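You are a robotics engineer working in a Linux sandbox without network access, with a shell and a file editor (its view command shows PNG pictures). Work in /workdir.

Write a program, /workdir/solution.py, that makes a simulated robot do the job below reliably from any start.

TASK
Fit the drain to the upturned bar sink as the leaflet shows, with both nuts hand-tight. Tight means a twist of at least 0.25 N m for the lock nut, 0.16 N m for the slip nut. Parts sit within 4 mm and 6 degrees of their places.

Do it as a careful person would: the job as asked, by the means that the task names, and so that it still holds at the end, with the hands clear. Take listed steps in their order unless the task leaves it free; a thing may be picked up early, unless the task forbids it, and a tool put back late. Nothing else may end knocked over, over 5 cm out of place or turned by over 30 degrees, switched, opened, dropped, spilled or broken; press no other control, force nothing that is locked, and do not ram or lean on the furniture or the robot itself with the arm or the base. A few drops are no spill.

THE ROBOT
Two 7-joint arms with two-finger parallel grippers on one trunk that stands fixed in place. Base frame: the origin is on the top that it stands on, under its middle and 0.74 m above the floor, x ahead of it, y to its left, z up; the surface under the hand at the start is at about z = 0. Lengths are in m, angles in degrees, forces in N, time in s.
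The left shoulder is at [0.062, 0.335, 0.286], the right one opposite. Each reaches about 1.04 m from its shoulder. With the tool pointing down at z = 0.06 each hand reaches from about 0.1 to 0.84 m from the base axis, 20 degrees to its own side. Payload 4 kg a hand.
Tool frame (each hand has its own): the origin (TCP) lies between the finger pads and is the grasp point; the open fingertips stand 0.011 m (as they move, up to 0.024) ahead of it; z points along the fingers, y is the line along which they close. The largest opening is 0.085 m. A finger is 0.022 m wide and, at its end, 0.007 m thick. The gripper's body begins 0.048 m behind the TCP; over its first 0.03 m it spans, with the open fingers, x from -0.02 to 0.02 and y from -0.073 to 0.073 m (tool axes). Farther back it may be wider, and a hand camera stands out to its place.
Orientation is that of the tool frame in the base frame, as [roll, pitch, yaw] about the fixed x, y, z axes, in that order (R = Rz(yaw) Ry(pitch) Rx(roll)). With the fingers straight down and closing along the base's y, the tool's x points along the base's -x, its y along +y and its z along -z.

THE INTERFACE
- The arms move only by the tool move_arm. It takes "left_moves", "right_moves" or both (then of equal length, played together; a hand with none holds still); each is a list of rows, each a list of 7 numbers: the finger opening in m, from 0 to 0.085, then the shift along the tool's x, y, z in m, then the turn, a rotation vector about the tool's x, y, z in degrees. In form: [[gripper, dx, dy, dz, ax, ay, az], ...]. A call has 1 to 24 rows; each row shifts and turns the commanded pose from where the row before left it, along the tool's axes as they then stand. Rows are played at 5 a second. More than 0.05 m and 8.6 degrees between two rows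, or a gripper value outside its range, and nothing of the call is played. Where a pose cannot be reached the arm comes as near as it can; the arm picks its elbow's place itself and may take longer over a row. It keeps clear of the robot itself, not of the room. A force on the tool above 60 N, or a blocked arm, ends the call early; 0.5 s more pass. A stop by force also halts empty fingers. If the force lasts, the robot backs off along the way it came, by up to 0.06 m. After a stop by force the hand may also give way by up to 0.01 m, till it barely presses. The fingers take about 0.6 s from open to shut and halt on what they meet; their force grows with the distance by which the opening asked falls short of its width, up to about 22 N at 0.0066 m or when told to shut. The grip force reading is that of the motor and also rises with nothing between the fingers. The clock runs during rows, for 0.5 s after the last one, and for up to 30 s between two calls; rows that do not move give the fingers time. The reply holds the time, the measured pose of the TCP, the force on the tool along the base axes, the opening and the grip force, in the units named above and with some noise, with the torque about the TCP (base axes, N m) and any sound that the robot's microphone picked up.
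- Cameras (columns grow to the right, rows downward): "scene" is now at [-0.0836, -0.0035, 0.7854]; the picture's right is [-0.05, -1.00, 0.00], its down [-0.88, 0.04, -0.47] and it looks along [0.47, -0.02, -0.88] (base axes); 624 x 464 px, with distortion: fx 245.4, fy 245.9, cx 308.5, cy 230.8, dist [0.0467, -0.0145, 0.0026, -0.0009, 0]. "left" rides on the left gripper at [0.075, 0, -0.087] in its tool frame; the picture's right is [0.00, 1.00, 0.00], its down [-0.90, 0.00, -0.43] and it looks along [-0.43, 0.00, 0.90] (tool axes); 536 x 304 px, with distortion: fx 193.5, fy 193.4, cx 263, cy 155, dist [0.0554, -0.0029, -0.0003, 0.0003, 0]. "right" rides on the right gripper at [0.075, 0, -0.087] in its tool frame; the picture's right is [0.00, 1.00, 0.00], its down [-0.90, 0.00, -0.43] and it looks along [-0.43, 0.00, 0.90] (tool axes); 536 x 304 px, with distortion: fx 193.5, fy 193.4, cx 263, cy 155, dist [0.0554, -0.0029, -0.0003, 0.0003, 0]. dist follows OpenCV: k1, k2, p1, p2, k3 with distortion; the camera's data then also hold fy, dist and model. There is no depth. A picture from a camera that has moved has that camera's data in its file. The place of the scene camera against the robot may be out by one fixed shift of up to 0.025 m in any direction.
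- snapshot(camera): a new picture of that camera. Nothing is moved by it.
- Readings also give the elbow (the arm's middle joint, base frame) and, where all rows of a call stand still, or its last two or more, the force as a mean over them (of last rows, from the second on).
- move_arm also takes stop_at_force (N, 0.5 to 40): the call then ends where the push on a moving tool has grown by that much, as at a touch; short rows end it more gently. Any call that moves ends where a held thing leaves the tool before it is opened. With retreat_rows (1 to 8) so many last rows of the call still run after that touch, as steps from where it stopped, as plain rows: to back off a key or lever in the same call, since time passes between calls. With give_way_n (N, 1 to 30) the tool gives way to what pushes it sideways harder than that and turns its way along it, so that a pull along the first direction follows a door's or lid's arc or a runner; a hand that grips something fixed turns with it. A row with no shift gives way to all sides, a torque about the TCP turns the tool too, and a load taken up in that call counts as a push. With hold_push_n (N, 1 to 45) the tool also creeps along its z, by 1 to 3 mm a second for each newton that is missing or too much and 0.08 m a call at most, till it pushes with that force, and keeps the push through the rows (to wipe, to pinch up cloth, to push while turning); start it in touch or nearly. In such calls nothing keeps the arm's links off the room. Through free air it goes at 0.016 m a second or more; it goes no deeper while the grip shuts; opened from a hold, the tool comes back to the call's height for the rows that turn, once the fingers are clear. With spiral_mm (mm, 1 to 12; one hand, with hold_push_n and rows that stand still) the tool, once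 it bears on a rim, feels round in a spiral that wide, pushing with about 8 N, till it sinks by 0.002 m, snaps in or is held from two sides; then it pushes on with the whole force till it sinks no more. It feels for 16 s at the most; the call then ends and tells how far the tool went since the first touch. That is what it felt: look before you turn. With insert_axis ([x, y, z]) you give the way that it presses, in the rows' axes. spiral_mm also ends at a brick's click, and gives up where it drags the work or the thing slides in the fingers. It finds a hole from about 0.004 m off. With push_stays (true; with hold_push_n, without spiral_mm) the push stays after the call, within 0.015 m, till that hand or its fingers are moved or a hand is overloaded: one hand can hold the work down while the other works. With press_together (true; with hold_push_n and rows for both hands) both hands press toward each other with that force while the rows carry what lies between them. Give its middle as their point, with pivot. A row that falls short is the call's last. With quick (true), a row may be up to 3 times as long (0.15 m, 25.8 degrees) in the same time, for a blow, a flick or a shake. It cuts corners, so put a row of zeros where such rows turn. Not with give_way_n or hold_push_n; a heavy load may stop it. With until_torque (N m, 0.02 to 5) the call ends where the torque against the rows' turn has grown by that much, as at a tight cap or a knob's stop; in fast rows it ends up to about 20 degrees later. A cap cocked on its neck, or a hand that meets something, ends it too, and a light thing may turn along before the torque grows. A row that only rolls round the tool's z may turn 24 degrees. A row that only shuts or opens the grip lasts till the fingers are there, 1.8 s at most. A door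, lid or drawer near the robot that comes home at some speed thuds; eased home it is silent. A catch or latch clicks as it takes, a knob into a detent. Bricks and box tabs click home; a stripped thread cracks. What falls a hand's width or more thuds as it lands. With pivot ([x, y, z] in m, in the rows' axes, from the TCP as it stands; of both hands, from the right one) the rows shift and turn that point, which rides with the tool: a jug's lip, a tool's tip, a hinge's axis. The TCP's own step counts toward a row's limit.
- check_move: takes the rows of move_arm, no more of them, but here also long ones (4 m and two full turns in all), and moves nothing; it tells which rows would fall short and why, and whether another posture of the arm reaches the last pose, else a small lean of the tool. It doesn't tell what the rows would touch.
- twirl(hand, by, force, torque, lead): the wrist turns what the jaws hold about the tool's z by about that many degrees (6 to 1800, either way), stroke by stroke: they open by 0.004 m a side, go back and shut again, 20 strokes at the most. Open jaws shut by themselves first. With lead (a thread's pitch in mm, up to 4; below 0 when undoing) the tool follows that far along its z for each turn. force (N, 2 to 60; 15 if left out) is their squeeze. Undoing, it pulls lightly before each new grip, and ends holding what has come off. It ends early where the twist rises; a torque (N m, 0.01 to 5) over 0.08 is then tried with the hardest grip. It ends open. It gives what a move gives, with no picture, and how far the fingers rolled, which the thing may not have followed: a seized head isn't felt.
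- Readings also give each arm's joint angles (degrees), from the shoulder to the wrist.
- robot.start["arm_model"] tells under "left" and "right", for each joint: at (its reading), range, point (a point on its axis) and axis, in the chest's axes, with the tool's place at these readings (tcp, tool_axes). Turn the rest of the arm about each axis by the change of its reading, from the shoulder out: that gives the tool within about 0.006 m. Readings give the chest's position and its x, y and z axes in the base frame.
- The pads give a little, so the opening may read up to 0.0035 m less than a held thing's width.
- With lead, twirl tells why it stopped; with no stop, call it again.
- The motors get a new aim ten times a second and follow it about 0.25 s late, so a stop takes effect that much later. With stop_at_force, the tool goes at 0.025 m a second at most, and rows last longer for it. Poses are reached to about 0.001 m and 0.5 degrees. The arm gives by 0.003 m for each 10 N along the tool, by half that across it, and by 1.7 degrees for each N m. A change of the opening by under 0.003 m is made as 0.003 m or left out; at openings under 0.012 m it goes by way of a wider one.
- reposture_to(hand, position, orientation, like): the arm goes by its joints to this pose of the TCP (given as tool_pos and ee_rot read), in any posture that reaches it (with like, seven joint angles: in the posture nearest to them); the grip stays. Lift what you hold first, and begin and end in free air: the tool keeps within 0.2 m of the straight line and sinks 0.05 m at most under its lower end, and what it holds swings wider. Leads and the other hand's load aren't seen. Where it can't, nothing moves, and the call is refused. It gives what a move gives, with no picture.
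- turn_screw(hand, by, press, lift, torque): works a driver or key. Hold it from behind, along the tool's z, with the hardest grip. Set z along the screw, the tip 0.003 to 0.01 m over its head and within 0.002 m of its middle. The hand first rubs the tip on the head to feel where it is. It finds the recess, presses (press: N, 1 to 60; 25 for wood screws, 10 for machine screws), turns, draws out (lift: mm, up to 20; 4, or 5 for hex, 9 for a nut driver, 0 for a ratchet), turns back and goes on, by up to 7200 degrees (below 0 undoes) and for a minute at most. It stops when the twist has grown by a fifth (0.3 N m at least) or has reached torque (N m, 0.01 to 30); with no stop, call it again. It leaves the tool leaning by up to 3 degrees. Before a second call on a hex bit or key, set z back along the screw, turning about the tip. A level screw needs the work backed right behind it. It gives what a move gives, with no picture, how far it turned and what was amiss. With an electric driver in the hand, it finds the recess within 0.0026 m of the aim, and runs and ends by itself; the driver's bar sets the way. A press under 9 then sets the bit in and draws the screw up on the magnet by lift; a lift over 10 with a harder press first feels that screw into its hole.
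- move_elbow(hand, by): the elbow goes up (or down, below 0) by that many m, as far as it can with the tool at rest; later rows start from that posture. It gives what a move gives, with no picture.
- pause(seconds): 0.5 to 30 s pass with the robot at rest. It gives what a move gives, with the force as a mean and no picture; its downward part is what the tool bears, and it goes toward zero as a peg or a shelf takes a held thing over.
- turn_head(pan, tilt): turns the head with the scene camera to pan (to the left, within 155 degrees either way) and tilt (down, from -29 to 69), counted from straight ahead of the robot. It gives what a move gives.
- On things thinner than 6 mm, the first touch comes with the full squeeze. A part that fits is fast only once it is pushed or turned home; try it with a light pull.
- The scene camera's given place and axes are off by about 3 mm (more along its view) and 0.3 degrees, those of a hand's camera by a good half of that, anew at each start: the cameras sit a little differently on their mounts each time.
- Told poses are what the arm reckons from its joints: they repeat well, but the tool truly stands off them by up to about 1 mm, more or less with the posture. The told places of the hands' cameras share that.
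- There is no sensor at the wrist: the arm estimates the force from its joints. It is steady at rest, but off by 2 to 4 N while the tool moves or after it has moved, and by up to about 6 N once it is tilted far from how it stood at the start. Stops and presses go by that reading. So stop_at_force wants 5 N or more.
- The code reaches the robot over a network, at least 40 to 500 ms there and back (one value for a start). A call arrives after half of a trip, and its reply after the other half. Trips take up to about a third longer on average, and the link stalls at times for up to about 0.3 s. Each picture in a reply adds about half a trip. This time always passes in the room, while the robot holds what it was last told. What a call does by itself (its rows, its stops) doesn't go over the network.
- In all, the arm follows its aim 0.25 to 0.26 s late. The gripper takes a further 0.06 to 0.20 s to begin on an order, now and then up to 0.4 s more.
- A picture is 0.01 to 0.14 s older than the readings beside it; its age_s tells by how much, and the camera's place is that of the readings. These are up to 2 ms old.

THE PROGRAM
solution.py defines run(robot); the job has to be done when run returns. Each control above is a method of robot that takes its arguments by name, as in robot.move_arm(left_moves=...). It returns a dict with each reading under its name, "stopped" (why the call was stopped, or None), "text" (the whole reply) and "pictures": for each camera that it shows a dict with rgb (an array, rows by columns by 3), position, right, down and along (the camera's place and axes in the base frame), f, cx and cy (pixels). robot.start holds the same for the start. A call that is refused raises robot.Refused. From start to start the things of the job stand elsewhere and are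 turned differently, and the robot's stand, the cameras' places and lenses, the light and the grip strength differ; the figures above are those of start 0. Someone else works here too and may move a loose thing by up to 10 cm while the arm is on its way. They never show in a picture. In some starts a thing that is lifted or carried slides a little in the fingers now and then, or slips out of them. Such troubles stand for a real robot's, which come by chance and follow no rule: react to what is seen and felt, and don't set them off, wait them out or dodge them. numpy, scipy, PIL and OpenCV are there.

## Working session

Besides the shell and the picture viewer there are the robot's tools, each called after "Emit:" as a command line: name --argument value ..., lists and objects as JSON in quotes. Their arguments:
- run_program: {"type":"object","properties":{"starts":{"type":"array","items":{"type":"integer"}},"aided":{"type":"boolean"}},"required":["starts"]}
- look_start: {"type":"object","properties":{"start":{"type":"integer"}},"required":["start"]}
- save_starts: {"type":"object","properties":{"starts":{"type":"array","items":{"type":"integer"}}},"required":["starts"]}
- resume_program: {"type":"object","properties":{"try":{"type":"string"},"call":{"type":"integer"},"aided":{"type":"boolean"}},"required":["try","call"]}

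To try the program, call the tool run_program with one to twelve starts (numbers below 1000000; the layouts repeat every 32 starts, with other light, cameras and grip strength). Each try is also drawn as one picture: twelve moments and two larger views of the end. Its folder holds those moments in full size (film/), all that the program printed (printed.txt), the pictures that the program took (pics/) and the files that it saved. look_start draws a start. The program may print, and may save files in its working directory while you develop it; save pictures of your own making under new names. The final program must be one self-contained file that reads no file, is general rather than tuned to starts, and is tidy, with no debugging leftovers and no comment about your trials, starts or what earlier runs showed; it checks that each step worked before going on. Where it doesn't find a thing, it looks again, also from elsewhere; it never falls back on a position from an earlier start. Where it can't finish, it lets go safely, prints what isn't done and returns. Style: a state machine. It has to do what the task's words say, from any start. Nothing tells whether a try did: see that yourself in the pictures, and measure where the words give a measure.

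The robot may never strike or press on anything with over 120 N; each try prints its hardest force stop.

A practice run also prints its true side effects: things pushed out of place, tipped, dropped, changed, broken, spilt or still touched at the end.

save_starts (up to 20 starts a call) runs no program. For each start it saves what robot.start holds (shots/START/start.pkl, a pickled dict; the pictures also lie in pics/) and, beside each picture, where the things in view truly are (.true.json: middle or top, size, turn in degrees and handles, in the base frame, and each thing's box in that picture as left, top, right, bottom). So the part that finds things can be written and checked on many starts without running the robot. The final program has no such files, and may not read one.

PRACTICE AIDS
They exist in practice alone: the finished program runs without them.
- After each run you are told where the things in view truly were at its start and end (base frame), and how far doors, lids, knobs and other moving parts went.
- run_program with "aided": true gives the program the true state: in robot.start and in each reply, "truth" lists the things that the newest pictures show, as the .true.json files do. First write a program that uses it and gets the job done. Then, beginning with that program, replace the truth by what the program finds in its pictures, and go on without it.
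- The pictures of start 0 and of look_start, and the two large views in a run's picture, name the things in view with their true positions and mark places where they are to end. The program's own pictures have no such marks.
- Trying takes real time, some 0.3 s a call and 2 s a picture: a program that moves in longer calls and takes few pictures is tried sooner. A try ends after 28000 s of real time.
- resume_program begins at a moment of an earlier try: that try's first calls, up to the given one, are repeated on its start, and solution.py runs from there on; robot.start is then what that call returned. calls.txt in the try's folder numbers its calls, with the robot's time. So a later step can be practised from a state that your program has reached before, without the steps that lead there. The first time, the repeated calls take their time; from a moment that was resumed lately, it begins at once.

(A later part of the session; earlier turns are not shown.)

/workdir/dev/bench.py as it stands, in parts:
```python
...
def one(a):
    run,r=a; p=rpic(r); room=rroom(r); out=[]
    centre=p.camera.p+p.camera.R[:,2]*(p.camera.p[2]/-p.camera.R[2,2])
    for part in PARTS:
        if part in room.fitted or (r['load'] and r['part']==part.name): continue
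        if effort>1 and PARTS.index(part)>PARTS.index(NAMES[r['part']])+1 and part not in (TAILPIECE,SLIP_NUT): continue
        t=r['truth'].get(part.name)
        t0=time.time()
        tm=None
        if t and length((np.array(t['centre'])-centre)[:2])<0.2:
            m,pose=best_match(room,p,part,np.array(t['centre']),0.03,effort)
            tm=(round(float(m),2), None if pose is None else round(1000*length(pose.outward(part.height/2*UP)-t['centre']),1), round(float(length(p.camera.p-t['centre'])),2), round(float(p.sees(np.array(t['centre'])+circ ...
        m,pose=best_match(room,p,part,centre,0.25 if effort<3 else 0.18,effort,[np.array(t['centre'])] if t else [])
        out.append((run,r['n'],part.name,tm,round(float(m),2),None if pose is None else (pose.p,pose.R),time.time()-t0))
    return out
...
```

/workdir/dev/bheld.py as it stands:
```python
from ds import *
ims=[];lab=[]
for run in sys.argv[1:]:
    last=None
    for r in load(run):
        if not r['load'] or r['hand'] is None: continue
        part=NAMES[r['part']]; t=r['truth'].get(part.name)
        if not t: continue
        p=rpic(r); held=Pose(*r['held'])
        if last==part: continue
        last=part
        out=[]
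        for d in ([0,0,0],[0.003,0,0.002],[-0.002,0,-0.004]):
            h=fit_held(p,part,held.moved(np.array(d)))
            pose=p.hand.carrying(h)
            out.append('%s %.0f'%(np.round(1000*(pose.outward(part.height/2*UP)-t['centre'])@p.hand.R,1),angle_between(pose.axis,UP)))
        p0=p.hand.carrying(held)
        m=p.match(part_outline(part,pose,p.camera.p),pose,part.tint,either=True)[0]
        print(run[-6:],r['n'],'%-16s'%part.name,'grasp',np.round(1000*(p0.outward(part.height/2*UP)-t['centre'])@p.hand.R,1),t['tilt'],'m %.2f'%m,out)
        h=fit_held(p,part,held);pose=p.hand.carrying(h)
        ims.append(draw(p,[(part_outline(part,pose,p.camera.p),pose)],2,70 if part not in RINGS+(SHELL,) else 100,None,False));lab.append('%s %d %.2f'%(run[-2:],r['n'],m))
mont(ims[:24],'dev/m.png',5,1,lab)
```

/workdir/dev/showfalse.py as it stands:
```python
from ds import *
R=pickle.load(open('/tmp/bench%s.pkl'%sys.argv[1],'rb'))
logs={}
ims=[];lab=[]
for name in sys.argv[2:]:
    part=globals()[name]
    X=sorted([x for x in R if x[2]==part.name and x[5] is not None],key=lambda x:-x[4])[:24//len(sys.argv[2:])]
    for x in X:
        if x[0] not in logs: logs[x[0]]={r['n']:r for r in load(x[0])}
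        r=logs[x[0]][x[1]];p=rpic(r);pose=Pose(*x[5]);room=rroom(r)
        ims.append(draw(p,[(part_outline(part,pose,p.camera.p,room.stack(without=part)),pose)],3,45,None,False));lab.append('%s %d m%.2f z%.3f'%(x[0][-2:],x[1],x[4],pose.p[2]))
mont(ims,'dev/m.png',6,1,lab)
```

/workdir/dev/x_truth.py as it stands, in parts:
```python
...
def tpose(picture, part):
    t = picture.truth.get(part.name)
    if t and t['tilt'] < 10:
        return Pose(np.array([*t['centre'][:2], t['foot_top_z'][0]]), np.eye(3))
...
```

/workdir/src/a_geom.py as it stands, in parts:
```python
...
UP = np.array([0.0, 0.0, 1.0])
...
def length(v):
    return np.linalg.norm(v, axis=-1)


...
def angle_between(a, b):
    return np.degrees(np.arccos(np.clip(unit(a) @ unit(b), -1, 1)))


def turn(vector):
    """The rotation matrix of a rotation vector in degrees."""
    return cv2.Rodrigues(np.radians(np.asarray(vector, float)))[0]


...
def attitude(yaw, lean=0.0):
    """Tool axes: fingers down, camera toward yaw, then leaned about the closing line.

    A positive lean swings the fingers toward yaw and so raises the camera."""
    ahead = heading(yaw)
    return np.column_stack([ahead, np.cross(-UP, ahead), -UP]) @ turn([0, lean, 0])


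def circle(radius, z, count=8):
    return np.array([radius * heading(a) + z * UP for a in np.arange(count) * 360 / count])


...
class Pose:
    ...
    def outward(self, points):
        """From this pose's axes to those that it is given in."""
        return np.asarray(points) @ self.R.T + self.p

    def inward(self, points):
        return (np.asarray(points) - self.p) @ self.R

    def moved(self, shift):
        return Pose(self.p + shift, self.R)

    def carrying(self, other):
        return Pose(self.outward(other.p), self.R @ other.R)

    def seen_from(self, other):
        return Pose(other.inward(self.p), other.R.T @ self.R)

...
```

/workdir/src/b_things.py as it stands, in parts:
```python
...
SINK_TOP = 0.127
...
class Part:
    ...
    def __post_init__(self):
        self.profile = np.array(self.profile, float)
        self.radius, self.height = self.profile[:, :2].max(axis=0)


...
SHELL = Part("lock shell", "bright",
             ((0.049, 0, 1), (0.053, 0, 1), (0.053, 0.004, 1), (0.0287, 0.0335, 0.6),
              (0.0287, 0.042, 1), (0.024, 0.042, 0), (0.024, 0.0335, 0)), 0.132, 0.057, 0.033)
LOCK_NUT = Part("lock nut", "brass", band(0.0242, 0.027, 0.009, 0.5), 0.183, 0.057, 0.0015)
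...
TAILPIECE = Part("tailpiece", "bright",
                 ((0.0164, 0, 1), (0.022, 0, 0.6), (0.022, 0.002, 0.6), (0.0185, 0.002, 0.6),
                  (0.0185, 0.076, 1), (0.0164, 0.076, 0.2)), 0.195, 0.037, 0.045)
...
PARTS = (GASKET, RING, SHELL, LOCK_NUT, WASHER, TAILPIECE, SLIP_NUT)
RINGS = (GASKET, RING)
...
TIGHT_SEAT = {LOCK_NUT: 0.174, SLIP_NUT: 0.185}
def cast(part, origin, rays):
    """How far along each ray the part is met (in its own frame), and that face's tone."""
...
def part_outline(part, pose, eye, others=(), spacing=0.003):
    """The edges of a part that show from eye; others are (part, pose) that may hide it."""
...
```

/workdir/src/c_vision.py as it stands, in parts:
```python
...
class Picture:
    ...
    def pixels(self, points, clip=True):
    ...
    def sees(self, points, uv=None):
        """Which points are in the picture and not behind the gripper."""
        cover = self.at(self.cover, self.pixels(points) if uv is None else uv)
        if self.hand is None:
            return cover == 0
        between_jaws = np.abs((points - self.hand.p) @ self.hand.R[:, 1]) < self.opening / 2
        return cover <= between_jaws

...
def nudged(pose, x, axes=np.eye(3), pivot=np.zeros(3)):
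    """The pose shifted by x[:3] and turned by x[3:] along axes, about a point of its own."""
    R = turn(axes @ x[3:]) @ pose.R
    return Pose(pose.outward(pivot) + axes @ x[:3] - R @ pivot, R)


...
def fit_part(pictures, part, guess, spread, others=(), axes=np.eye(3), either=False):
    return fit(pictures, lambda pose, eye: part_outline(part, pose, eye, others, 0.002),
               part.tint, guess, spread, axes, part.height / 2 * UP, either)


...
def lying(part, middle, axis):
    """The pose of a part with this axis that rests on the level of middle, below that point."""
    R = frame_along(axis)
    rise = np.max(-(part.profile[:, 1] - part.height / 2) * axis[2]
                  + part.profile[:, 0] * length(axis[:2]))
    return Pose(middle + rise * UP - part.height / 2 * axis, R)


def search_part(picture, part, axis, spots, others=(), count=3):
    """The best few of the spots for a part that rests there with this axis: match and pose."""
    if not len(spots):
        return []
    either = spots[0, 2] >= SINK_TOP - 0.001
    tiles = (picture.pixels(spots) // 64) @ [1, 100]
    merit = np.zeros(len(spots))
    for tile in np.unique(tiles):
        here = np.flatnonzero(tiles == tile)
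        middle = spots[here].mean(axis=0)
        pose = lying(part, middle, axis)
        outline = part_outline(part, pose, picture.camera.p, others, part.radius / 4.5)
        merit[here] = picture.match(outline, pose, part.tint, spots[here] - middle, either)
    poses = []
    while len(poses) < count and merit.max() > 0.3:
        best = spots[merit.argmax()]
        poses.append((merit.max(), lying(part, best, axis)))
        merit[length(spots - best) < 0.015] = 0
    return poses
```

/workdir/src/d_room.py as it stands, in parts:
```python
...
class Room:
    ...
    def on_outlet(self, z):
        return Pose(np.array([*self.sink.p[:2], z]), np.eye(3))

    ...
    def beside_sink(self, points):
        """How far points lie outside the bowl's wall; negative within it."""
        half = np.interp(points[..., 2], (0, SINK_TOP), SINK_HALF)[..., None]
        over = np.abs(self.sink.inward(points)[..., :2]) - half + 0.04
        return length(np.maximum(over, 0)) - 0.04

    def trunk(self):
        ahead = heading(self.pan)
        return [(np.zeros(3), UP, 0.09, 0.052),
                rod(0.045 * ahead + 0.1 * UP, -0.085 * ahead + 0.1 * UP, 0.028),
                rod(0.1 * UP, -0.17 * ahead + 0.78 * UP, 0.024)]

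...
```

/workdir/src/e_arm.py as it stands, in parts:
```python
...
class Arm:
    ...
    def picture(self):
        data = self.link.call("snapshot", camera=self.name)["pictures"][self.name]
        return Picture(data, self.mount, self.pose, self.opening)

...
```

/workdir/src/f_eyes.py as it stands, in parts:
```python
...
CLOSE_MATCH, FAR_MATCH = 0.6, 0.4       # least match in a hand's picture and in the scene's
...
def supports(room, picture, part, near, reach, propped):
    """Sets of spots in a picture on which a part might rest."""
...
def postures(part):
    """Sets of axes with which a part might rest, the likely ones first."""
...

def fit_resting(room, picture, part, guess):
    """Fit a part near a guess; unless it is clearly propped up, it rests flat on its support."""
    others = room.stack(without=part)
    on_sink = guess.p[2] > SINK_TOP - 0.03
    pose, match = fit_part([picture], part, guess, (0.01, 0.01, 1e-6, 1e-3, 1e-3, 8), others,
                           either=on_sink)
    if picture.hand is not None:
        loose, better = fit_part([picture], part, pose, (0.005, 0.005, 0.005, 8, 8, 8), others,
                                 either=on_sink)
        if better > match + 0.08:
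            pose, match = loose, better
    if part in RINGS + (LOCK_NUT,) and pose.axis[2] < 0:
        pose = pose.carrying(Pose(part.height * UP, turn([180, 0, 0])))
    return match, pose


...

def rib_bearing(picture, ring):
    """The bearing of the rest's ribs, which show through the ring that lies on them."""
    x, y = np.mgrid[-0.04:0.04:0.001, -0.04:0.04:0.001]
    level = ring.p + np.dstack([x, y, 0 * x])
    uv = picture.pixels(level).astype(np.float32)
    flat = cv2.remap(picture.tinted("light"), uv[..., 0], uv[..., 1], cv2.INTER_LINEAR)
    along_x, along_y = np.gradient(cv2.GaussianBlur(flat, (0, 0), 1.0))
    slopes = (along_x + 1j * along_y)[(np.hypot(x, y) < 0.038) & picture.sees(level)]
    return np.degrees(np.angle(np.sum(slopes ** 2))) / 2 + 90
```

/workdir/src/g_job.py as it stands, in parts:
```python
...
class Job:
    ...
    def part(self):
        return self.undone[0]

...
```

View /workdir/dev/m.png

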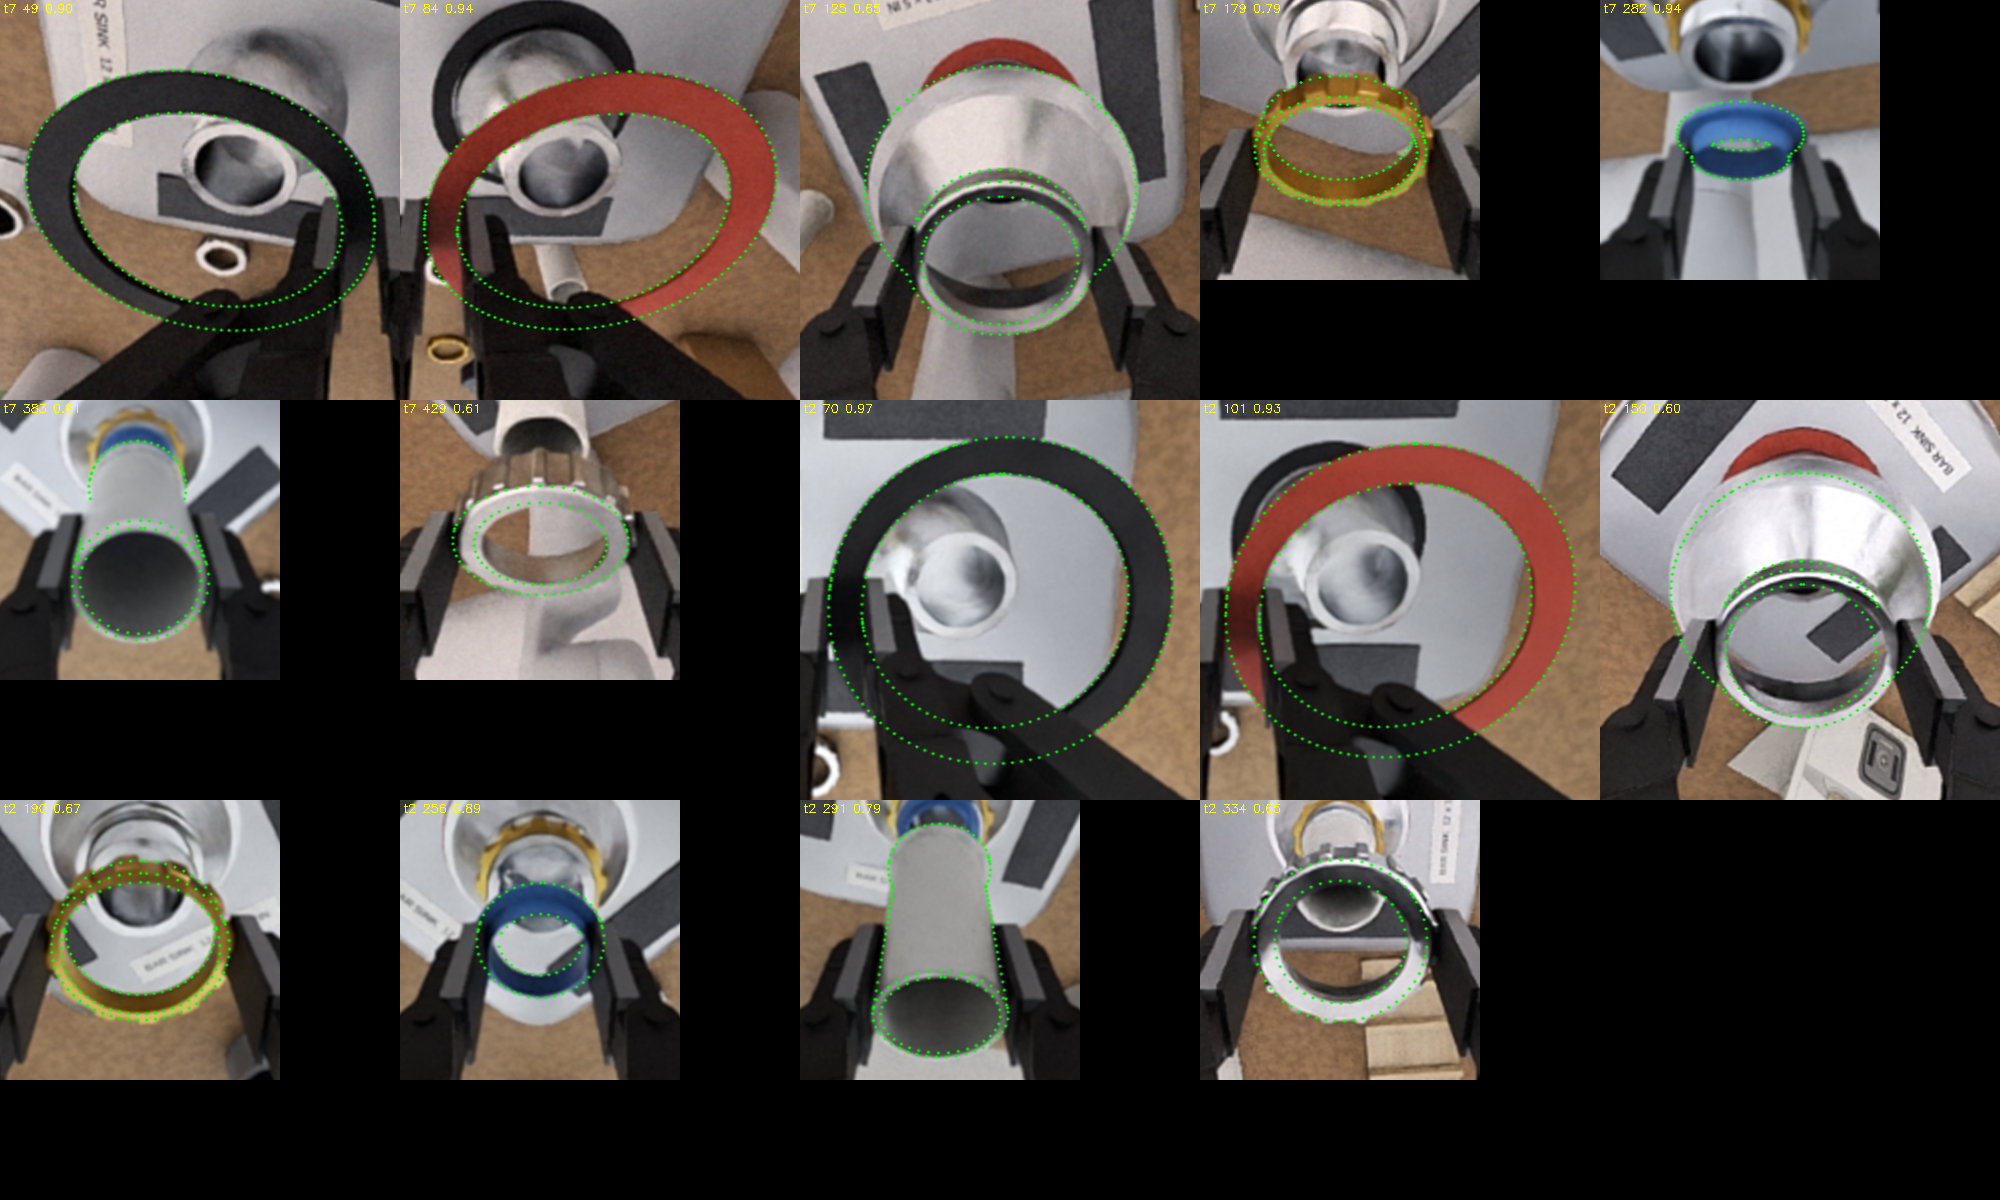

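```bash
cd /workdir; grep -E " stroke |seated.*0.0, |seated" runs/022_start7/printed.txt | tail -32 | cut -c1-150; echo; grep -E " stroke |seated|locate_sink True" runs/022_start2/printed.txt | tail -60 | cut -c1-150; cat dev/fake.py
```

```text
    seated ([0.29, -0.234, 0.187], [0.183, 0.192], 0)
    seated ([0.291, -0.235, 0.178], [0.174, 0.183], 0)
    seated ([0.337, -0.289, 0.135], [0.126, 0.144], 7)
    seated ([0.291, -0.236, 0.196], [0.191, 0.202], 0)
    seated ([0.292, -0.235, 0.233], [0.195, 0.271], 0)
    seated ([0.291, -0.235, 0.199], [0.192, 0.207], 0)
    460 left stroke 100 False opening 0.0581 M [-0.28, 0.03, -0.25] F [-1.3, -1.4, -0.8]
    467 left stroke 100 False opening 0.0571 M [-0.29, 0.14, -0.26] F [1.5, -0.6, -0.6]
    474 left stroke 100 False opening 0.0581 M [-0.33, -0.07, -0.21] F [0.5, -0.5, -1.6]
    seated ([0.29, -0.234, 0.197], [0.19, 0.205], 0)
    495 left stroke 100 False opening 0.0568 M [-0.34, 0.25, -0.25] F [-0.4, -2.5, -1.0]
    502 left stroke 100 False opening 0.0581 M [-0.47, 0.01, -0.09] F [-0.7, -1.6, -0.7]
    509 left stroke 100 False opening 0.0568 M [-0.29, -0.06, 0.0] F [0.5, 0.0, -1.2]
    516 left stroke 100 False opening 0.0581 M [-0.35, -0.03, -0.2] F [0.1, -0.9, -0.8]
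    seated ([0.288, -0.234, 0.195], [0.187, 0.202], 0)
    536 left stroke 100 False opening 0.0571 M [-0.01, -0.03, -0.23] F [0.8, -4.6, -0.4]
    seated ([0.287, -0.234, 0.194], [0.187, 0.202], 0)
    556 left stroke 100 False opening 0.0581 M [-0.17, 0.12, -0.26] F [2.4, -2.1, -0.9]
    seated ([0.286, -0.234, 0.194], [0.186, 0.201], 0)
    576 left stroke 100 False opening 0.0571 M [-0.31, 0.02, -0.33] F [-1.8, -1.5, -0.6]
    seated ([0.286, -0.233, 0.193], [0.185, 0.2], 0)
    595 left stroke 100 False opening 0.0571 M [-0.01, 0.04, -0.03] F [3.3, 7.7, 3.0]
    seated ([0.286, -0.235, 0.193], [0.185, 0.2], 0)
    614 left stroke 100 False opening 0.0578 M [-0.28, 0.11, -0.24] F [-0.6, 1.3, 0.2]
    seated ([0.286, -0.235, 0.193], [0.185, 0.2], 0)
    633 left stroke 17 True opening 0.0571 M [0.16, -0.02, -0.17] F [2.2, 0.4, -1.6]
    seated ([0.286, -0.235, 0.193], [0.185, 0.2], 0)
    655 left stroke 40 True opening 0.0571 M [-0.1, 0.02, -0.24] F [3.3, 1.5, -2.3]
    seated ([0.286, -0.236, 0.193], [0.185, 0.2], 0)
    675 left stroke 17 True opening 0.0571 M [0.07, -0.06, 0.15] F [1.4, -1.3, -1.2]
    681 left stroke 16 True opening 0.0571 M [0.16, -0.02, -0.09] F [2.5, -1.3, -1.7]
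    seated ([0.286, -0.236, 0.193], [0.185, 0.2], 0)

    440 locate_sink True [354.4, -21.9] yaw 89.8 err [-0.6, 1.1]
    seated ([0.355, -0.023, 0.197], [0.189, 0.204], 0)
    445 locate_sink True [355.5, -22.5] yaw 90.0 err [0.5, 0.5]
    450 left stroke 100 False opening 0.0568 M [0.33, -0.34, -0.1] F [-1.4, 4.1, 1.1]
    462 locate_sink True [351.6, -20.6] yaw 89.7 err [-0.4, 1.4]
    seated ([0.352, -0.022, 0.196], [0.189, 0.204], 0)
    467 locate_sink True [352.6, -21.2] yaw 89.9 err [0.6, 0.8]
    473 left stroke 100 False opening 0.0580 M [0.51, -0.3, -0.05] F [-4.3, 0.4, 0.6]
    485 locate_sink True [350.1, -19.0] yaw 89.6 err [0.1, 1.0]
    seated ([0.35, -0.02, 0.195], [0.188, 0.203], 0)
    490 locate_sink True [350.3, -19.9] yaw 89.7 err [0.3, 0.1]
    496 left stroke 100 False opening 0.0573 M [0.29, -0.12, -0.05] F [2.9, -2.0, 1.1]
    505 locate_sink True [349.8, -18.4] yaw 89.5 err [-0.2, 0.6]
    seated ([0.35, -0.019, 0.195], [0.187, 0.202], 0)
    510 locate_sink True [349.6, -18.9] yaw 89.7 err [-0.4, 0.1]
    516 left stroke 100 False opening 0.0580 M [0.43, -0.27, -0.12] F [0.9, -1.4, -0.3]
    525 locate_sink True [349.0, -16.9] yaw 89.4 err [-0.0, 1.1]
    seated ([0.349, -0.018, 0.194], [0.187, 0.202], 0)
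    530 locate_sink True [349.3, -17.5] yaw 89.7 err [0.3, 0.5]
    536 left stroke 100 False opening 0.0568 M [0.49, -0.17, 0.12] F [2.7, -1.0, -1.7]
    545 locate_sink True [348.5, -15.7] yaw 89.3 err [0.5, 1.3]
    seated ([0.348, -0.017, 0.194], [0.186, 0.201], 0)
    550 locate_sink True [348.7, -16.5] yaw 89.6 err [0.7, 0.5]
    555 left stroke 100 False opening 0.0580 M [0.29, -0.28, -0.05] F [1.8, -1.1, 2.1]
    564 locate_sink True [347.7, -14.3] yaw 89.2 err [-0.3, 1.7]
    seated ([0.348, -0.016, 0.193], [0.186, 0.201], 0)
    569 locate_sink True [347.9, -15.0] yaw 89.5 err [-0.1, 1.0]
    576 left stroke 92 True opening 0.0573 M [0.15, -0.32, -0.16] F [3.5, -0.1, 1.5]
    585 locate_sink True [346.9, -13.4] yaw 89.1 err [-0.1, 1.6]
    seated ([0.347, -0.015, 0.193], [0.185, 0.2], 0)
    590 locate_sink True [347.0, -14.2] yaw 89.4 err [-0.0, 0.8]
    595 left stroke 22 True opening 0.0575 M [0.41, -0.27, -0.18] F [1.5, -0.8, 1.7]
    604 locate_sink True [346.5, -13.6] yaw 88.9 err [0.5, 1.4]
    seated ([0.346, -0.015, 0.193], [0.185, 0.2], 0)
    609 locate_sink True [346.5, -13.9] yaw 89.1 err [0.5, 1.1]
    615 left stroke 20 True opening 0.0573 M [0.1, -0.28, 0.07] F [-0.1, 1.6, 0.5]
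    624 locate_sink True [346.4, -13.5] yaw 88.8 err [0.4, 1.5]
    seated ([0.346, -0.015, 0.193], [0.185, 0.2], 0)
    629 locate_sink True [346.7, -14.3] yaw 89.0 err [0.7, 0.7]
    635 left stroke 18 True opening 0.0573 M [0.43, -0.38, -0.24] F [-1.0, 1.1, 0.7]
    644 locate_sink True [346.6, -13.4] yaw 88.7 err [0.6, 1.6]
    seated ([0.346, -0.015, 0.193], [0.185, 0.2], 0)
    649 locate_sink True [346.8, -14.2] yaw 89.0 err [0.8, 0.8]
    655 left stroke 17 True opening 0.0568 M [0.46, -0.29, -0.06] F [-0.6, 0.7, 1.4]
    664 locate_sink True [346.3, -13.5] yaw 88.8 err [0.3, 1.5]
    seated ([0.346, -0.015, 0.193], [0.185, 0.2], 0)
    669 locate_sink True [346.7, -13.9] yaw 89.0 err [0.7, 1.1]
    676 left stroke 24 True opening 0.0580 M [0.15, -0.31, -0.06] F [0.5, 0.1, 0.1]
    685 locate_sink True [346.2, -13.3] yaw 88.5 err [0.2, 0.7]
    seated ([0.346, -0.014, 0.193], [0.185, 0.2], 0)
    690 locate_sink True [346.3, -14.1] yaw 88.8 err [0.3, -0.1]
    697 left stroke 17 True opening 0.0568 M [0.35, -0.33, -0.06] F [0.4, 0.9, 1.7]
    706 locate_sink True [345.8, -13.2] yaw 88.5 err [-0.2, 0.8]
    seated ([0.346, -0.014, 0.193], [0.185, 0.2], 0)
    711 locate_sink True [346.5, -14.2] yaw 88.8 err [0.5, -0.2]
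    717 left stroke 4 True opening 0.0580 M [0.09, -0.27, -0.59] F [2.6, 0.4, 1.8]
    726 locate_sink True [346.2, -13.5] yaw 88.6 err [0.2, 0.5]
    seated ([0.346, -0.014, 0.193], [0.185, 0.2], 0)
    731 locate_sink True [346.3, -14.0] yaw 88.8 err [0.3, 0.0]
    736 left stroke 19 True opening 0.0573 M [0.25, -0.19, -0.23] F [1.7, 1.2, 0.8]
# planning test with a kinematic stand-in for the robot
import sys,pickle; sys.path.insert(0,'/workdir/dev')
import ds; from ds import *
G=ds.__dict__
class Fake:
    class Refused(Exception): pass
    def __init__(s,k):
        s.start=pickle.load(open('/workdir/shots/%d/start.pkl'%k,'rb')); s.r=dict(s.start); s.rows=0
    def snapshot(s,camera): return dict(pictures=s.start['pictures'])
    def check_move(s,**k): return dict(text='ok')
    def move_arm(s,**k):
        s.r=dict(s.r)
        for h in HANDS:
            if h+'_moves' in k:
                P=Pose(np.array(s.r[h+'_tool_pos']),Rotation.from_euler('xyz',s.r[h+'_ee_rot'],degrees=True).as_matrix())
                for r in k[h+'_moves']:
                    P=P.carrying(Pose(np.array(r[1:4]),turn(r[4:]))); s.rows+=1
                s.r[h+'_tool_pos']=P.p; s.r[h+'_ee_rot']=Rotation.from_matrix(P.R).as_euler('xyz',degrees=True); s.r[h+'_opening']=r[0]
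                sh=np.array([.06,.33 if h=='left' else -.33,.286]); w=P.p-WRIST*P.axis; d=w-sh; L=length(d)
                a=np.arcsin(d[2]/L)+np.arccos(np.clip((UPPER_ARM**2+L*L-FOREARM**2)/(2*UPPER_ARM*L),-1,1))
                s.r[h+'_elbow']=sh+UPPER_ARM*(np.cos(a)*unit(d*[1,1,0])+np.sin(a)*UP)
                s.r[h+'_joint angles']=[0]*6+[wrap(P.yaw-bearing(d))*(1 if h=='right' else -1)]
        return s.r
for k in map(int,sys.argv[1:]):
    t0=time.time(); f=Fake(k); job=Job(f); room=job.room; T=truth(k)
    job.survey()
    out=['%d sink %s'%(k,np.round(room.sink.p[:2],3))]
    for n,t in T.items():
        if n in NAMES:
            p=NAMES[n]; true=Pose(np.array([*t['centre'][:2],t['foot_top_z'][0]]),np.eye(3))
            e=length(room.loose[p].p-true.p) if p in room.loose else 9
            if e>0.035: out.append('   survey %s off %.3f'%(n,e))
            room.loose[p]=true
    room.sink.p[:2]=T['bar sink']['centre'][:2]
    if GASKET in room.loose and RING in room.loose: job.ribs=bearing(room.loose[GASKET].p-room.loose[RING].p)+90
    room.note(job.scene_picture())
    line=''
    for part in PARTS:
        if part not in room.loose: room.fitted[part]=part.seat; job.tight.add(part); line+=' -- |'; continue
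        try:
            pose=room.loose[part]; opening=0.032 if part in RINGS else min(span(part,pose)+0.022,WIDEST)
            g=job.grasps(opening); arm=job.arm
            c=arm.burden(g[:1],SNUG,opening,part,True)[0]
            arm.travel([backed(x,STANDOFF) for x in g],opening=opening); arm.go([g[0]]); arm.jaws=part.width; arm.go([g[0]])
            arm.load=part; arm.held=pose.seen_from(arm.pose); arm.gripped=0; del room.loose[part]; arm.rise(0.03)
            hover=room.stack_top()+0.032
            goals=job.choose([job.over_outlet(y,hover) for y in YAWS],arms=[arm],margin=SNUG)
            c2=arm.burden(goals[:1],SNUG)[0]; arm.travel(goals); arm.load=None
            line+=' %s %3.0f %4.1f %4.1f |'%(arm.name[0],g[0].lean,c,c2)
            room.fitted[part]=part.seat; job.tight.add(part)
        except Setback as e:
            line+=' FAIL %s %s|'%(part.name,e); room.fitted[part]=part.seat; job.tight.add(part); job.arm.load=None
    arcs=[job.stroke_poses(y) for y in YAWS]
    line+=' arc '+' '.join('%.1f'%min(a.burden(x,0.0,STROKE_OPENING,SLIP_NUT,True).max() for x in arcs) for a in job.arms)
    print(out[0],line,'%.0fs'%(time.time()-t0),*out[1:],flush=True)
```

```bash
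cd /workdir; python3 - <<'E'
s=open('src/b_things.py').read()
s=s.replace('''        self.radius, self.height = self.profile[:, :2].max(axis=0)
''','''        corners = self.profile[:, :2]
        self.radius, self.height = corners.max(axis=0)
        self.cloud = np.vstack([circle(r, z, 12)       # points all over its surface
                                for a, b in zip(corners, np.roll(corners, -1, axis=0))
                                for r, z in np.linspace(a, b, int(length(b - a) / 0.012) + 2)[1:]])

    def radius_at(self, z):
        """The outer radius at these heights; zero above and below the part."""
        outside = self.profile[1:self.profile[:, 1].argmax() + 1]
        return np.interp(z, outside[:, 1], outside[:, 0], left=0, right=0)
''')
open('src/b_things.py','w').write(s)

s=open('src/c_vision.py').read()
a=s.index('def search_part(')
s=s[:a]+'''def search_part(picture, part, axis, spots):
    """The best few of the spots for a part that rests there with this axis: match and pose."""
    if not len(spots):
        return []
    either = spots[0, 2] >= SINK_TOP - 0.001
    tiles = (picture.pixels(spots) // 64) @ [1, 100]
    merit = np.zeros(len(spots))
    for tile in np.unique(tiles):
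        here = np.flatnonzero(tiles == tile)
        middle = spots[here].mean(axis=0)
        pose = lying(part, middle, axis)
        outline = part_outline(part, pose, picture.camera.p, (), part.radius / 4.5)
        merit[here] = picture.match(outline, pose, part.tint, spots[here] - middle, either)
    poses = []
    while len(poses) < 6 and merit.max() > 0.28:
        best = spots[merit.argmax()]
        poses.append((merit.max(), lying(part, best, axis)))
        merit[length(spots - best) < 0.015] = 0
    return poses


'''
open('src/c_vision.py','w').write(s)

s=open('src/d_room.py').read()
s=s.replace('''    def trunk(self):''','''    def depth_within(self, points, without=None):
        """How deep points would be within the sink or the drain; the drain's mouth is open."""
        z, stack = points[:, 2], self.stack(without)
        girth = np.max([part.radius_at(z - pose.p[2]) for part, pose in stack], axis=0)
        in_drain = np.minimum(girth - length((points - self.sink.p)[:, :2]),
                              max(pose.p[2] + part.height for part, pose in stack) - 0.008 - z)
        return np.maximum(in_drain, np.minimum(-self.beside_sink(points), SINK_TOP - z))

    def behind_sink(self, points, eye):
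        rays = eye - points
        return np.any([(self.beside_sink(points + rays * ((z - points[:, 2:]) / rays[:, 2:])) < 0)
                       & (points[:, 2] < z - 0.01) for z in (0.04, 0.08, SINK_TOP)], axis=0)

    def screens(self, part):
        """The things that may hide a part, or be mistaken for it."""
        return self.stack(without=part) + [(other, pose) for other, pose in self.loose.items()
                                           if other is not part and other in (SHELL, TAILPIECE)]

    def trunk(self):''')
open('src/d_room.py','w').write(s)

s=open('src/f_eyes.py').read()
a=s.index('def fit_resting('); b=s.index('def rib_bearing(')
s=s[:a]+'''def plausible(room, picture, part, pose, slack):
    """Whether a part could have this pose: it is not within anything, and most of it shows."""
    points, eye = pose.outward(part.cloud), picture.camera.p
    if room.depth_within(points, without=part).max() > slack:
        return False
    shows = picture.sees(points) & ~room.behind_sink(points, eye)
    for other, at in room.screens(part):
        shows &= cast(other, at.inward(eye), (points - eye) @ at.R)[0] > 1
    return shows.mean() > 0.55


def fit_resting(room, pictures, part, guess):
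    """Fit a part near a guess; unless it is clearly propped up, it rests as in the guess."""
    others = room.screens(part)
    on_sink = guess.p[2] > SINK_TOP - 0.03
    pose, match = fit_part(pictures, part, guess, (0.01, 0.01, 1e-6, 1e-3, 1e-3, 8), others,
                           either=on_sink)
    if pictures[0].hand is not None:
        loose, better = fit_part(pictures, part, pose, (0.005, 0.005, 0.005, 8, 8, 8), others,
                                 either=on_sink)
        if better > match + 0.08:
            pose, match = loose, better
    if part in RINGS + (LOCK_NUT,) and pose.axis[2] < 0:
        pose = pose.carrying(Pose(part.height * UP, turn([180, 0, 0])))
    return match, pose


def sight(room, picture, part, near=None, reach=0.15, effort=1, shun=()):
    """The pose of a part in a picture, or None."""
    match, pose = best_match(room, picture, part, near, reach, effort, shun)
    return pose if match > (FAR_MATCH if picture.hand is None else CLOSE_MATCH) else None


def best_match(room, picture, part, near=None, reach=0.15, effort=1, shun=()):
    """What looks most like a part, as match and pose. More effort tries less likely postures."""
    best = (0.0, None)
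    for stage, (axes, propped) in enumerate(itertools.islice(postures(part), effort)):
        if stage == 2 and best[0] > 0.78:
            break
        guesses = []
        for spots in supports(room, picture, part, near, reach, propped):
            for place in shun:
                spots = spots[length((spots - place)[:, :2]) > 0.035]
            for axis in axes:
                guesses += search_part(picture, part, axis, spots)
        guesses = (guess for _, guess in sorted(guesses, key=lambda item: -item[0])
                   if plausible(room, picture, part, guess, 0.012))
        for guess in itertools.islice(guesses, 4 + 3 * stage):
            match, pose = fit_resting(room, [picture], part, guess)
            if match - 0.03 * stage > best[0] and plausible(room, picture, part, pose, 0.005):
                best = (match - 0.03 * stage, pose)
    return best


def fit_held(picture, part, held):
    """Where a held part now is in the tool frame: as it was, unless it has clearly slid."""
    hand, starts = picture.hand, []
    axes, before = attitude(hand.yaw), hand.carrying(held)
    _, unmoved = fit_part([picture], part, before, (5e-4, 5e-4, 5e-4, 1e-3, 1, 1e-3), axes=axes,
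                          either=True)
    drops = np.arange(-0.002, 0.0125, 0.001)[:, None] * -UP
    for pitch in (0, -7, 7, -14, 14, -22, 22):
        guess = nudged(before, np.array([0, 0, 0, 0, pitch, 0]), axes, (part.grip + 0.004) * UP)
        merit = picture.match(part_outline(part, guess, picture.camera.p), guess, part.tint, drops,
                              either=True) - 0.004 * abs(pitch)
        starts.append((merit.max(), guess.moved(drops[merit.argmax()])))
    pose, match = fit_part([picture], part, max(starts, key=lambda item: item[0])[1],
                           (7e-4, 5e-4, 0.002, 1e-3, 3, 1e-3), axes=axes, either=True)
    return pose.seen_from(hand) if match > max(unmoved + 0.15, 0.55) else held


def fit_seated(room, picture, part):
    """The height at which a part sits square on the outlet, or None if it does not."""
    lowest, others = TIGHT_SEAT.get(part, part.seat), room.stack(without=part)
    pose, match = max((fit_part([picture], part, room.on_outlet(z), (4e-4, 4e-4, 0.002, 1e-3, 1e-3, 1e-3),
                                others, either=True)
                       for z in np.arange(lowest, part.seat + 0.003, 0.0022)), key=lambda item: item[1])
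    askew, better = fit_part([picture], part, pose, (0.003, 0.003, 0.003, 6, 6, 1e-3), others, either=True)
    cocked = better > match + 0.12 and (angle_between(askew.axis, UP) > 5
                                        or length((askew.p - room.sink.p)[:2]) > 0.003)
    level = lowest - 0.003 < pose.p[2] < part.seat + 0.003
    return pose.p[2] if match > 0.5 and level and not cocked else None


'''+s[b:]
open('src/f_eyes.py','w').write(s)
E
python3 - <<'E'
s=open('/workdir/dev/bench.py').read()
s=s.replace("    for part in PARTS:\n        if part in room.fitted or","    for part in PARTS:\n        t=tpose(r,part)\n        if t and t.p[2]<0.01: room.loose[part]=t\n    for part in PARTS:\n        if r['state']=='check' and r['part']==part.name: room.fitted[part]=part.seat\n    for part in PARTS:\n        if part in room.fitted or")
s=s.replace("round(1000*length(pose.outward(part.height/2*UP)-t['centre']),1)","round(float(1000*length(pose.outward(part.height/2*UP)-t['centre'])),1)")
open('/workdir/dev/bench.py','w').write(s)
E
export OMP_NUM_THREADS=1 OPENBLAS_NUM_THREADS=1; time python3 dev/bench.py 1 022_start7 022_start2 021_start1;  time python3 dev/bench.py 3 022_start7 022_start2 021_start1; python3 dev/bheld.py 022_start7 022_start2
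```

```text
rubber gasket time 0.3
  true [(0.96, 1.5, 0.2, 1.0), (0.98, 0.9, 0.27, 1.0), (0.98, 0.9, 0.27, 1.0), (0.98, 1.2, 0.2, 0.88)]
  false [(0.38, 't7', 20), (0.34, 't7', 29), (0.31, 't7', 39), (0.3, 't2', 50), (0.28, 't7', 24), (0.28, 't2', 28), (0.28, 't2', 23), (0.0, 't7', 34), (0.0, 't2', 59), (0.0, 't2', 55)]
friction ring time 0.3
  true [(0.0, None, 0.26, 0.38), (0.98, 0.8, 0.29, 1.0), (0.98, 2.2, 0.3, 0.75), (0.98, 1.6, 0.27, 1.0), (0.98, 1.2, 0.2, 1.0), (0.98, 2.1, 0.31, 0.75), (0.98, 1.8, 0.27, 1.0), (0.98, 1.4, 0.2, 0.88)]
  false [(0.0, 't7', 72), (0.0, 't7', 68), (0.0, 't7', 64), (0.0, 't7', 39), (0.0, 't7', 34), (0.0, 't7', 29), (0.0, 't7', 24), (0.0, 't7', 20), (0.0, 't2', 91), (0.0, 't2', 87)]
lock shell time 0.2
  true [(0.88, 1.7, 0.21, 1.0), (0.88, 1.7, 0.27, 1.0), (0.89, 2.1, 0.27, 1.0), (0.91, 0.5, 0.21, 1.0)]
  false [(0.47, 't2', 28), (0.41, 't2', 46), (0.35, 't7', 98), (0.34, 't7', 64), (0.32, 't7', 20), (0.31, 't2', 87), (0.29, 't7', 29), (0.27, 't7', 39), (0.27, 't2', 55), (0.0, 't7', 113)]
lock nut time 0.2
  true [(0.81, 2.5, 0.29, 1.0), (0.85, 1.0, 0.28, 1.0), (0.86, 1.5, 0.19, 1.0), (0.87, 0.8, 0.29, 1.0), (0.88, 1.6, 0.19, 1.0), (0.91, 1.5, 0.19, 1.0)]
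  false [(0.0, 't7', 169), (0.0, 't7', 165), (0.0, 't7', 156), (0.0, 't7', 151), (0.0, 't7', 139), (0.0, 't7', 113), (0.0, 't7', 109), (0.0, 't7', 98), (0.0, 't7', 72), (0.0, 't7', 68)]
tailpiece washer time 0.2
  true [(0.0, None, 0.2, 1.0), (0.94, 1.6, 0.28, 1.0), (0.94, 1.6, 0.36, 1.0), (0.95, 1.3, 0.34, 1.0), (0.96, 1.4, 0.25, 1.0), (0.97, 1.1, 0.34, 1.0), (0.97, 1.3, 0.2, 1.0), (0.97, 1.7, 0.27, 1.0), (0.97, 1.2, 0.28, 1.0), (0.98, 0.9, 0.2, 1.0), (0.99, 1.9, 0.28, 1.0)]
  false [(0.0, 't7', 299), (0.0, 't7', 265), (0.0, 't7', 256), (0.0, 't7', 251), (0.0, 't7', 247), (0.0, 't7', 233), (0.0, 't7', 193), (0.0, 't7', 169), (0.0, 't7', 165), (0.0, 't7', 156)]
tailpiece time 0.3
  true [(0.0, None, 0.46, 1.0), (0.0, None, 0.45, 1.0), (0.36, 18.4, 0.49, 1.0), (0.6, 2.6, 0.45, 1.0), (0.69, 2.6, 0.32, 1.0), (0.82, 1.2, 0.26, 1.0), (0.82, 1.0, 0.22, 0.88), (0.86, 0.8, 0.31, 1.0), (0.91, 0.8, 0.21, 1.0), (0.94, 1.5, 0.26, 1.0), (0.96, 1.2, 0.21, 1.0), (0.96, 1.1, 0.25, 1.0), (0.96, 1.1, 0.2, 1.0)]
  false [(0.56, 't7', 256), (0.52, 't7', 20), (0.46, 't7', 332), (0.45, 't7', 322), (0.44, 't7', 251), (0.44, 't7', 139), (0.44, 't2', 203), (0.44, 't2', 46), (0.43, 't7', 169), (0.43, 't7', 98)]
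slip nut time 0.2
  true [(0.0, None, 0.49, 1.0), (0.0, None, 0.5, 1.0), (0.0, None, 0.4, 1.0), (0.0, None, 0.47, 1.0), (0.0, None, 0.48, 1.0), (0.73, 2.2, 0.19, 1.0), (0.8, 0.6, 0.19, 1.0), (0.87, 1.9, 0.28, 1.0), (0.87, 1.8, 0.24, 0.75), (0.9, 1.0, 0.35, 1.0), (0.94, 1.5, 0.32, 1.0), (0.95, 3.1, 0.33, 0.62), (0.97, 2.7, 0.54, 1.0), (0.97, 1.2, 0.27, 1.0)]
  false [(0.57, 't7', 20), (0.55, 't7', 322), (0.53, 't7', 396), (0.49, 't7', 29), (0.48, 't7', 299), (0.45, 't7', 139), (0.45, 't2', 55), (0.44, 't7', 98), (0.44, 't2', 271), (0.44, 't2', 46)]
rubber gasket time 3.5
  true [(0.98, 0.9, 0.27, 1.0), (0.98, 0.9, 0.27, 1.0)]
  false [(0.48, 't7', 20), (0.44, 't2', 55), (0.39, 't7', 34), (0.33, 't2', 33), (0.33, 't2', 19)]
friction ring time 3.4
  true [(0.98, 0.8, 0.29, 1.0), (0.98, 1.6, 0.27, 1.0), (0.98, 2.1, 0.31, 0.75), (0.98, 1.8, 0.27, 1.0)]
  false [(0.26, 't7', 68), (0.25, 't7', 34), (0.0, 't7', 20), (0.0, 't2', 87), (0.0, 't2', 55), (0.0, 't2', 33), (0.0, 't2', 19)]
lock shell time 3.9
  true [(0.88, 1.7, 0.27, 1.0), (0.89, 2.1, 0.27, 1.0)]
  false [(0.35, 't2', 87), (0.3, 't2', 121), (0.23, 't7', 68), (0.0, 't7', 109)]
lock nut time 6.3
  true [(0.81, 2.5, 0.29, 1.0), (0.85, 1.0, 0.28, 1.0), (0.86, 1.5, 0.19, 1.0)]
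  false [(0.2, 't7', 169), (0.11, 't7', 151), (0.0, 't7', 109), (0.0, 't2', 174), (0.0, 't2', 121)]
tailpiece washer time 5.2
  true [(0.94, 1.6, 0.28, 1.0), (0.94, 1.6, 0.36, 1.0), (0.95, 1.3, 0.34, 1.0), (0.97, 1.3, 0.2, 1.0), (0.97, 1.2, 0.28, 1.0)]
  false [(0.51, 't7', 151), (0.5, 't7', 169), (0.47, 't2', 174), (0.34, 't7', 265), (0.0, 't7', 247), (0.0, 't2', 242)]
tailpiece time 10.0
  true [(0.5, 4.1, 0.49, 1.0), (0.62, 1.0, 0.45, 1.0), (0.72, 6.0, 0.32, 1.0), (0.86, 0.8, 0.31, 1.0), (0.94, 1.5, 0.26, 1.0), (0.96, 1.1, 0.25, 1.0)]
  false [(0.72, 't7', 247), (0.71, 't2', 19), (0.61, 't7', 322), (0.61, 't7', 20), (0.6, 't2', 55), (0.58, 't2', 87), (0.57, 't2', 33), (0.56, 't2', 242), (0.55, 't7', 68), (0.54, 't2', 121)]
slip nut time 5.1
  true [(0.34, 21.2, 0.4, 1.0), (0.87, 1.8, 0.24, 0.75), (0.94, 1.5, 0.32, 1.0), (0.97, 2.7, 0.54, 1.0), (0.97, 0.7, 0.28, 1.0), (0.98, 2.3, 0.4, 1.0), (0.98, 0.8, 0.28, 1.0)]
  false [(0.93, 't2', 19), (0.7, 't7', 265), (0.64, 't7', 401), (0.6, 't7', 247), (0.6, 't7', 20), (0.56, 't7', 322), (0.56, 't7', 109), (0.49, 't2', 33), (0.48, 't2', 55), (0.45, 't7', 367)]
start7 49 rubber gasket    grasp [-0.4 -0.7  0. ] 0 m 0.94 ['[-0.4 -0.7  0. ] 0', '[ 1.6  0.6 -1.1] 1', '[0.2 0.3 0.4] 1']
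start7 84 friction ring    grasp [-0.8  0.6 -0.5] 0 m 0.95 ['[-0.8  0.6 -0.5] 0', '[2.2 0.6 1.5] 0', '[ 0.3  0.8 -0.2] 0']
start7 125 lock shell       grasp [-0.6 -0.1 -0.2] 0 m 0.70 ['[-0.6 -0.1 -0.2] 0', '[ 2.4 -0.1  1.8] 0', '[-1.3  0.5  7.7] 3']
start7 179 lock nut         grasp [-0.  -0.7 -0.4] 0 m 0.85 ['[-0.  -0.7 -0.4] 0', '[ 3.  -0.7  1.6] 0', '[-1.  -0.1 -0.9] 0']
start7 282 tailpiece washer grasp [ 0.8  0.2 -0.7] 0 m 0.92 ['[ 0.8  0.2 -0.7] 0', '[ 1.8  0.3 -2.2] 4', '[ 0.7  0.6 -0.8] 2']
start7 383 tailpiece        grasp [ 0.2  0.2 -0.1] 0 m 0.73 ['[ 0.2  0.2 -0.1] 0', '[3.2 0.2 1.9] 0', '[-3.7 -0.2  0.9] 6']
start7 429 slip nut         grasp [ 0.2 -0.3  0.5] 0 m 0.77 ['[ 0.2 -0.3  0.5] 0', '[ 3.2 -0.3  2.5] 0', '[-0.5  0.7  1.5] 2']
start2 70 rubber gasket    grasp [-0.7  0.6  0.3] 0 m 0.31 ['[-0.7  0.6  0.3] 0', '[2.3 0.6 2.3] 0', '[-2.7  0.6 -3.7] 0']
start2 101 friction ring    grasp [0.  1.3 0. ] 0 m 0.57 ['[0.  1.3 0. ] 0', '[3.  1.3 2. ] 0', '[-1.4  1.2  0.2] 4']
start2 150 lock shell       grasp [-0.1 -0.1 -0.1] 0 m 0.64 ['[-0.1 -0.1 -0.1] 0', '[ 2.9 -0.1  1.9] 0', '[-1.6  0.5  5.3] 2']
start2 190 lock nut         grasp [-0.8  0.   0.1] 0 m 0.66 ['[-0.8  0.   0.1] 0', '[2.  0.4 3.1] 22', '[-1.6 -0.1  1.8] 2']
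start2 256 tailpiece washer grasp [ 0.1 -0.3 -0.1] 0 m 0.90 ['[ 0.1 -0.3 -0.1] 0', '[ 2.3 -0.5 -0.1] 6', '[-2.2 -0.7  4.9] 5']
start2 291 tailpiece        grasp [-0.8 -0.2  0.2] 0 m 0.80 ['[-0.8 -0.2  0.2] 0', '[ 2.7 -0.6  2.3] 6', '[-1.4 -0.5  2.7] 1']
start2 334 slip nut         grasp [-0.2 -0.3  0.3] 0 m 0.77 ['[-0.2 -0.3  0.3] 0', '[ 3.3  0.4 -1.2] 15', '[-3.3  0.6  3.9] 11']
real	0m33.234s
user	0m57.385s
sys	0m1.567s

real	3m26.075s
user	6m35.666s
sys	0m4.881s
```

```bash
cd /workdir; python3 dev/showfalse.py 3 TAILPIECE SLIP_NUT WASHER GASKET
```

```text
(no output)
```

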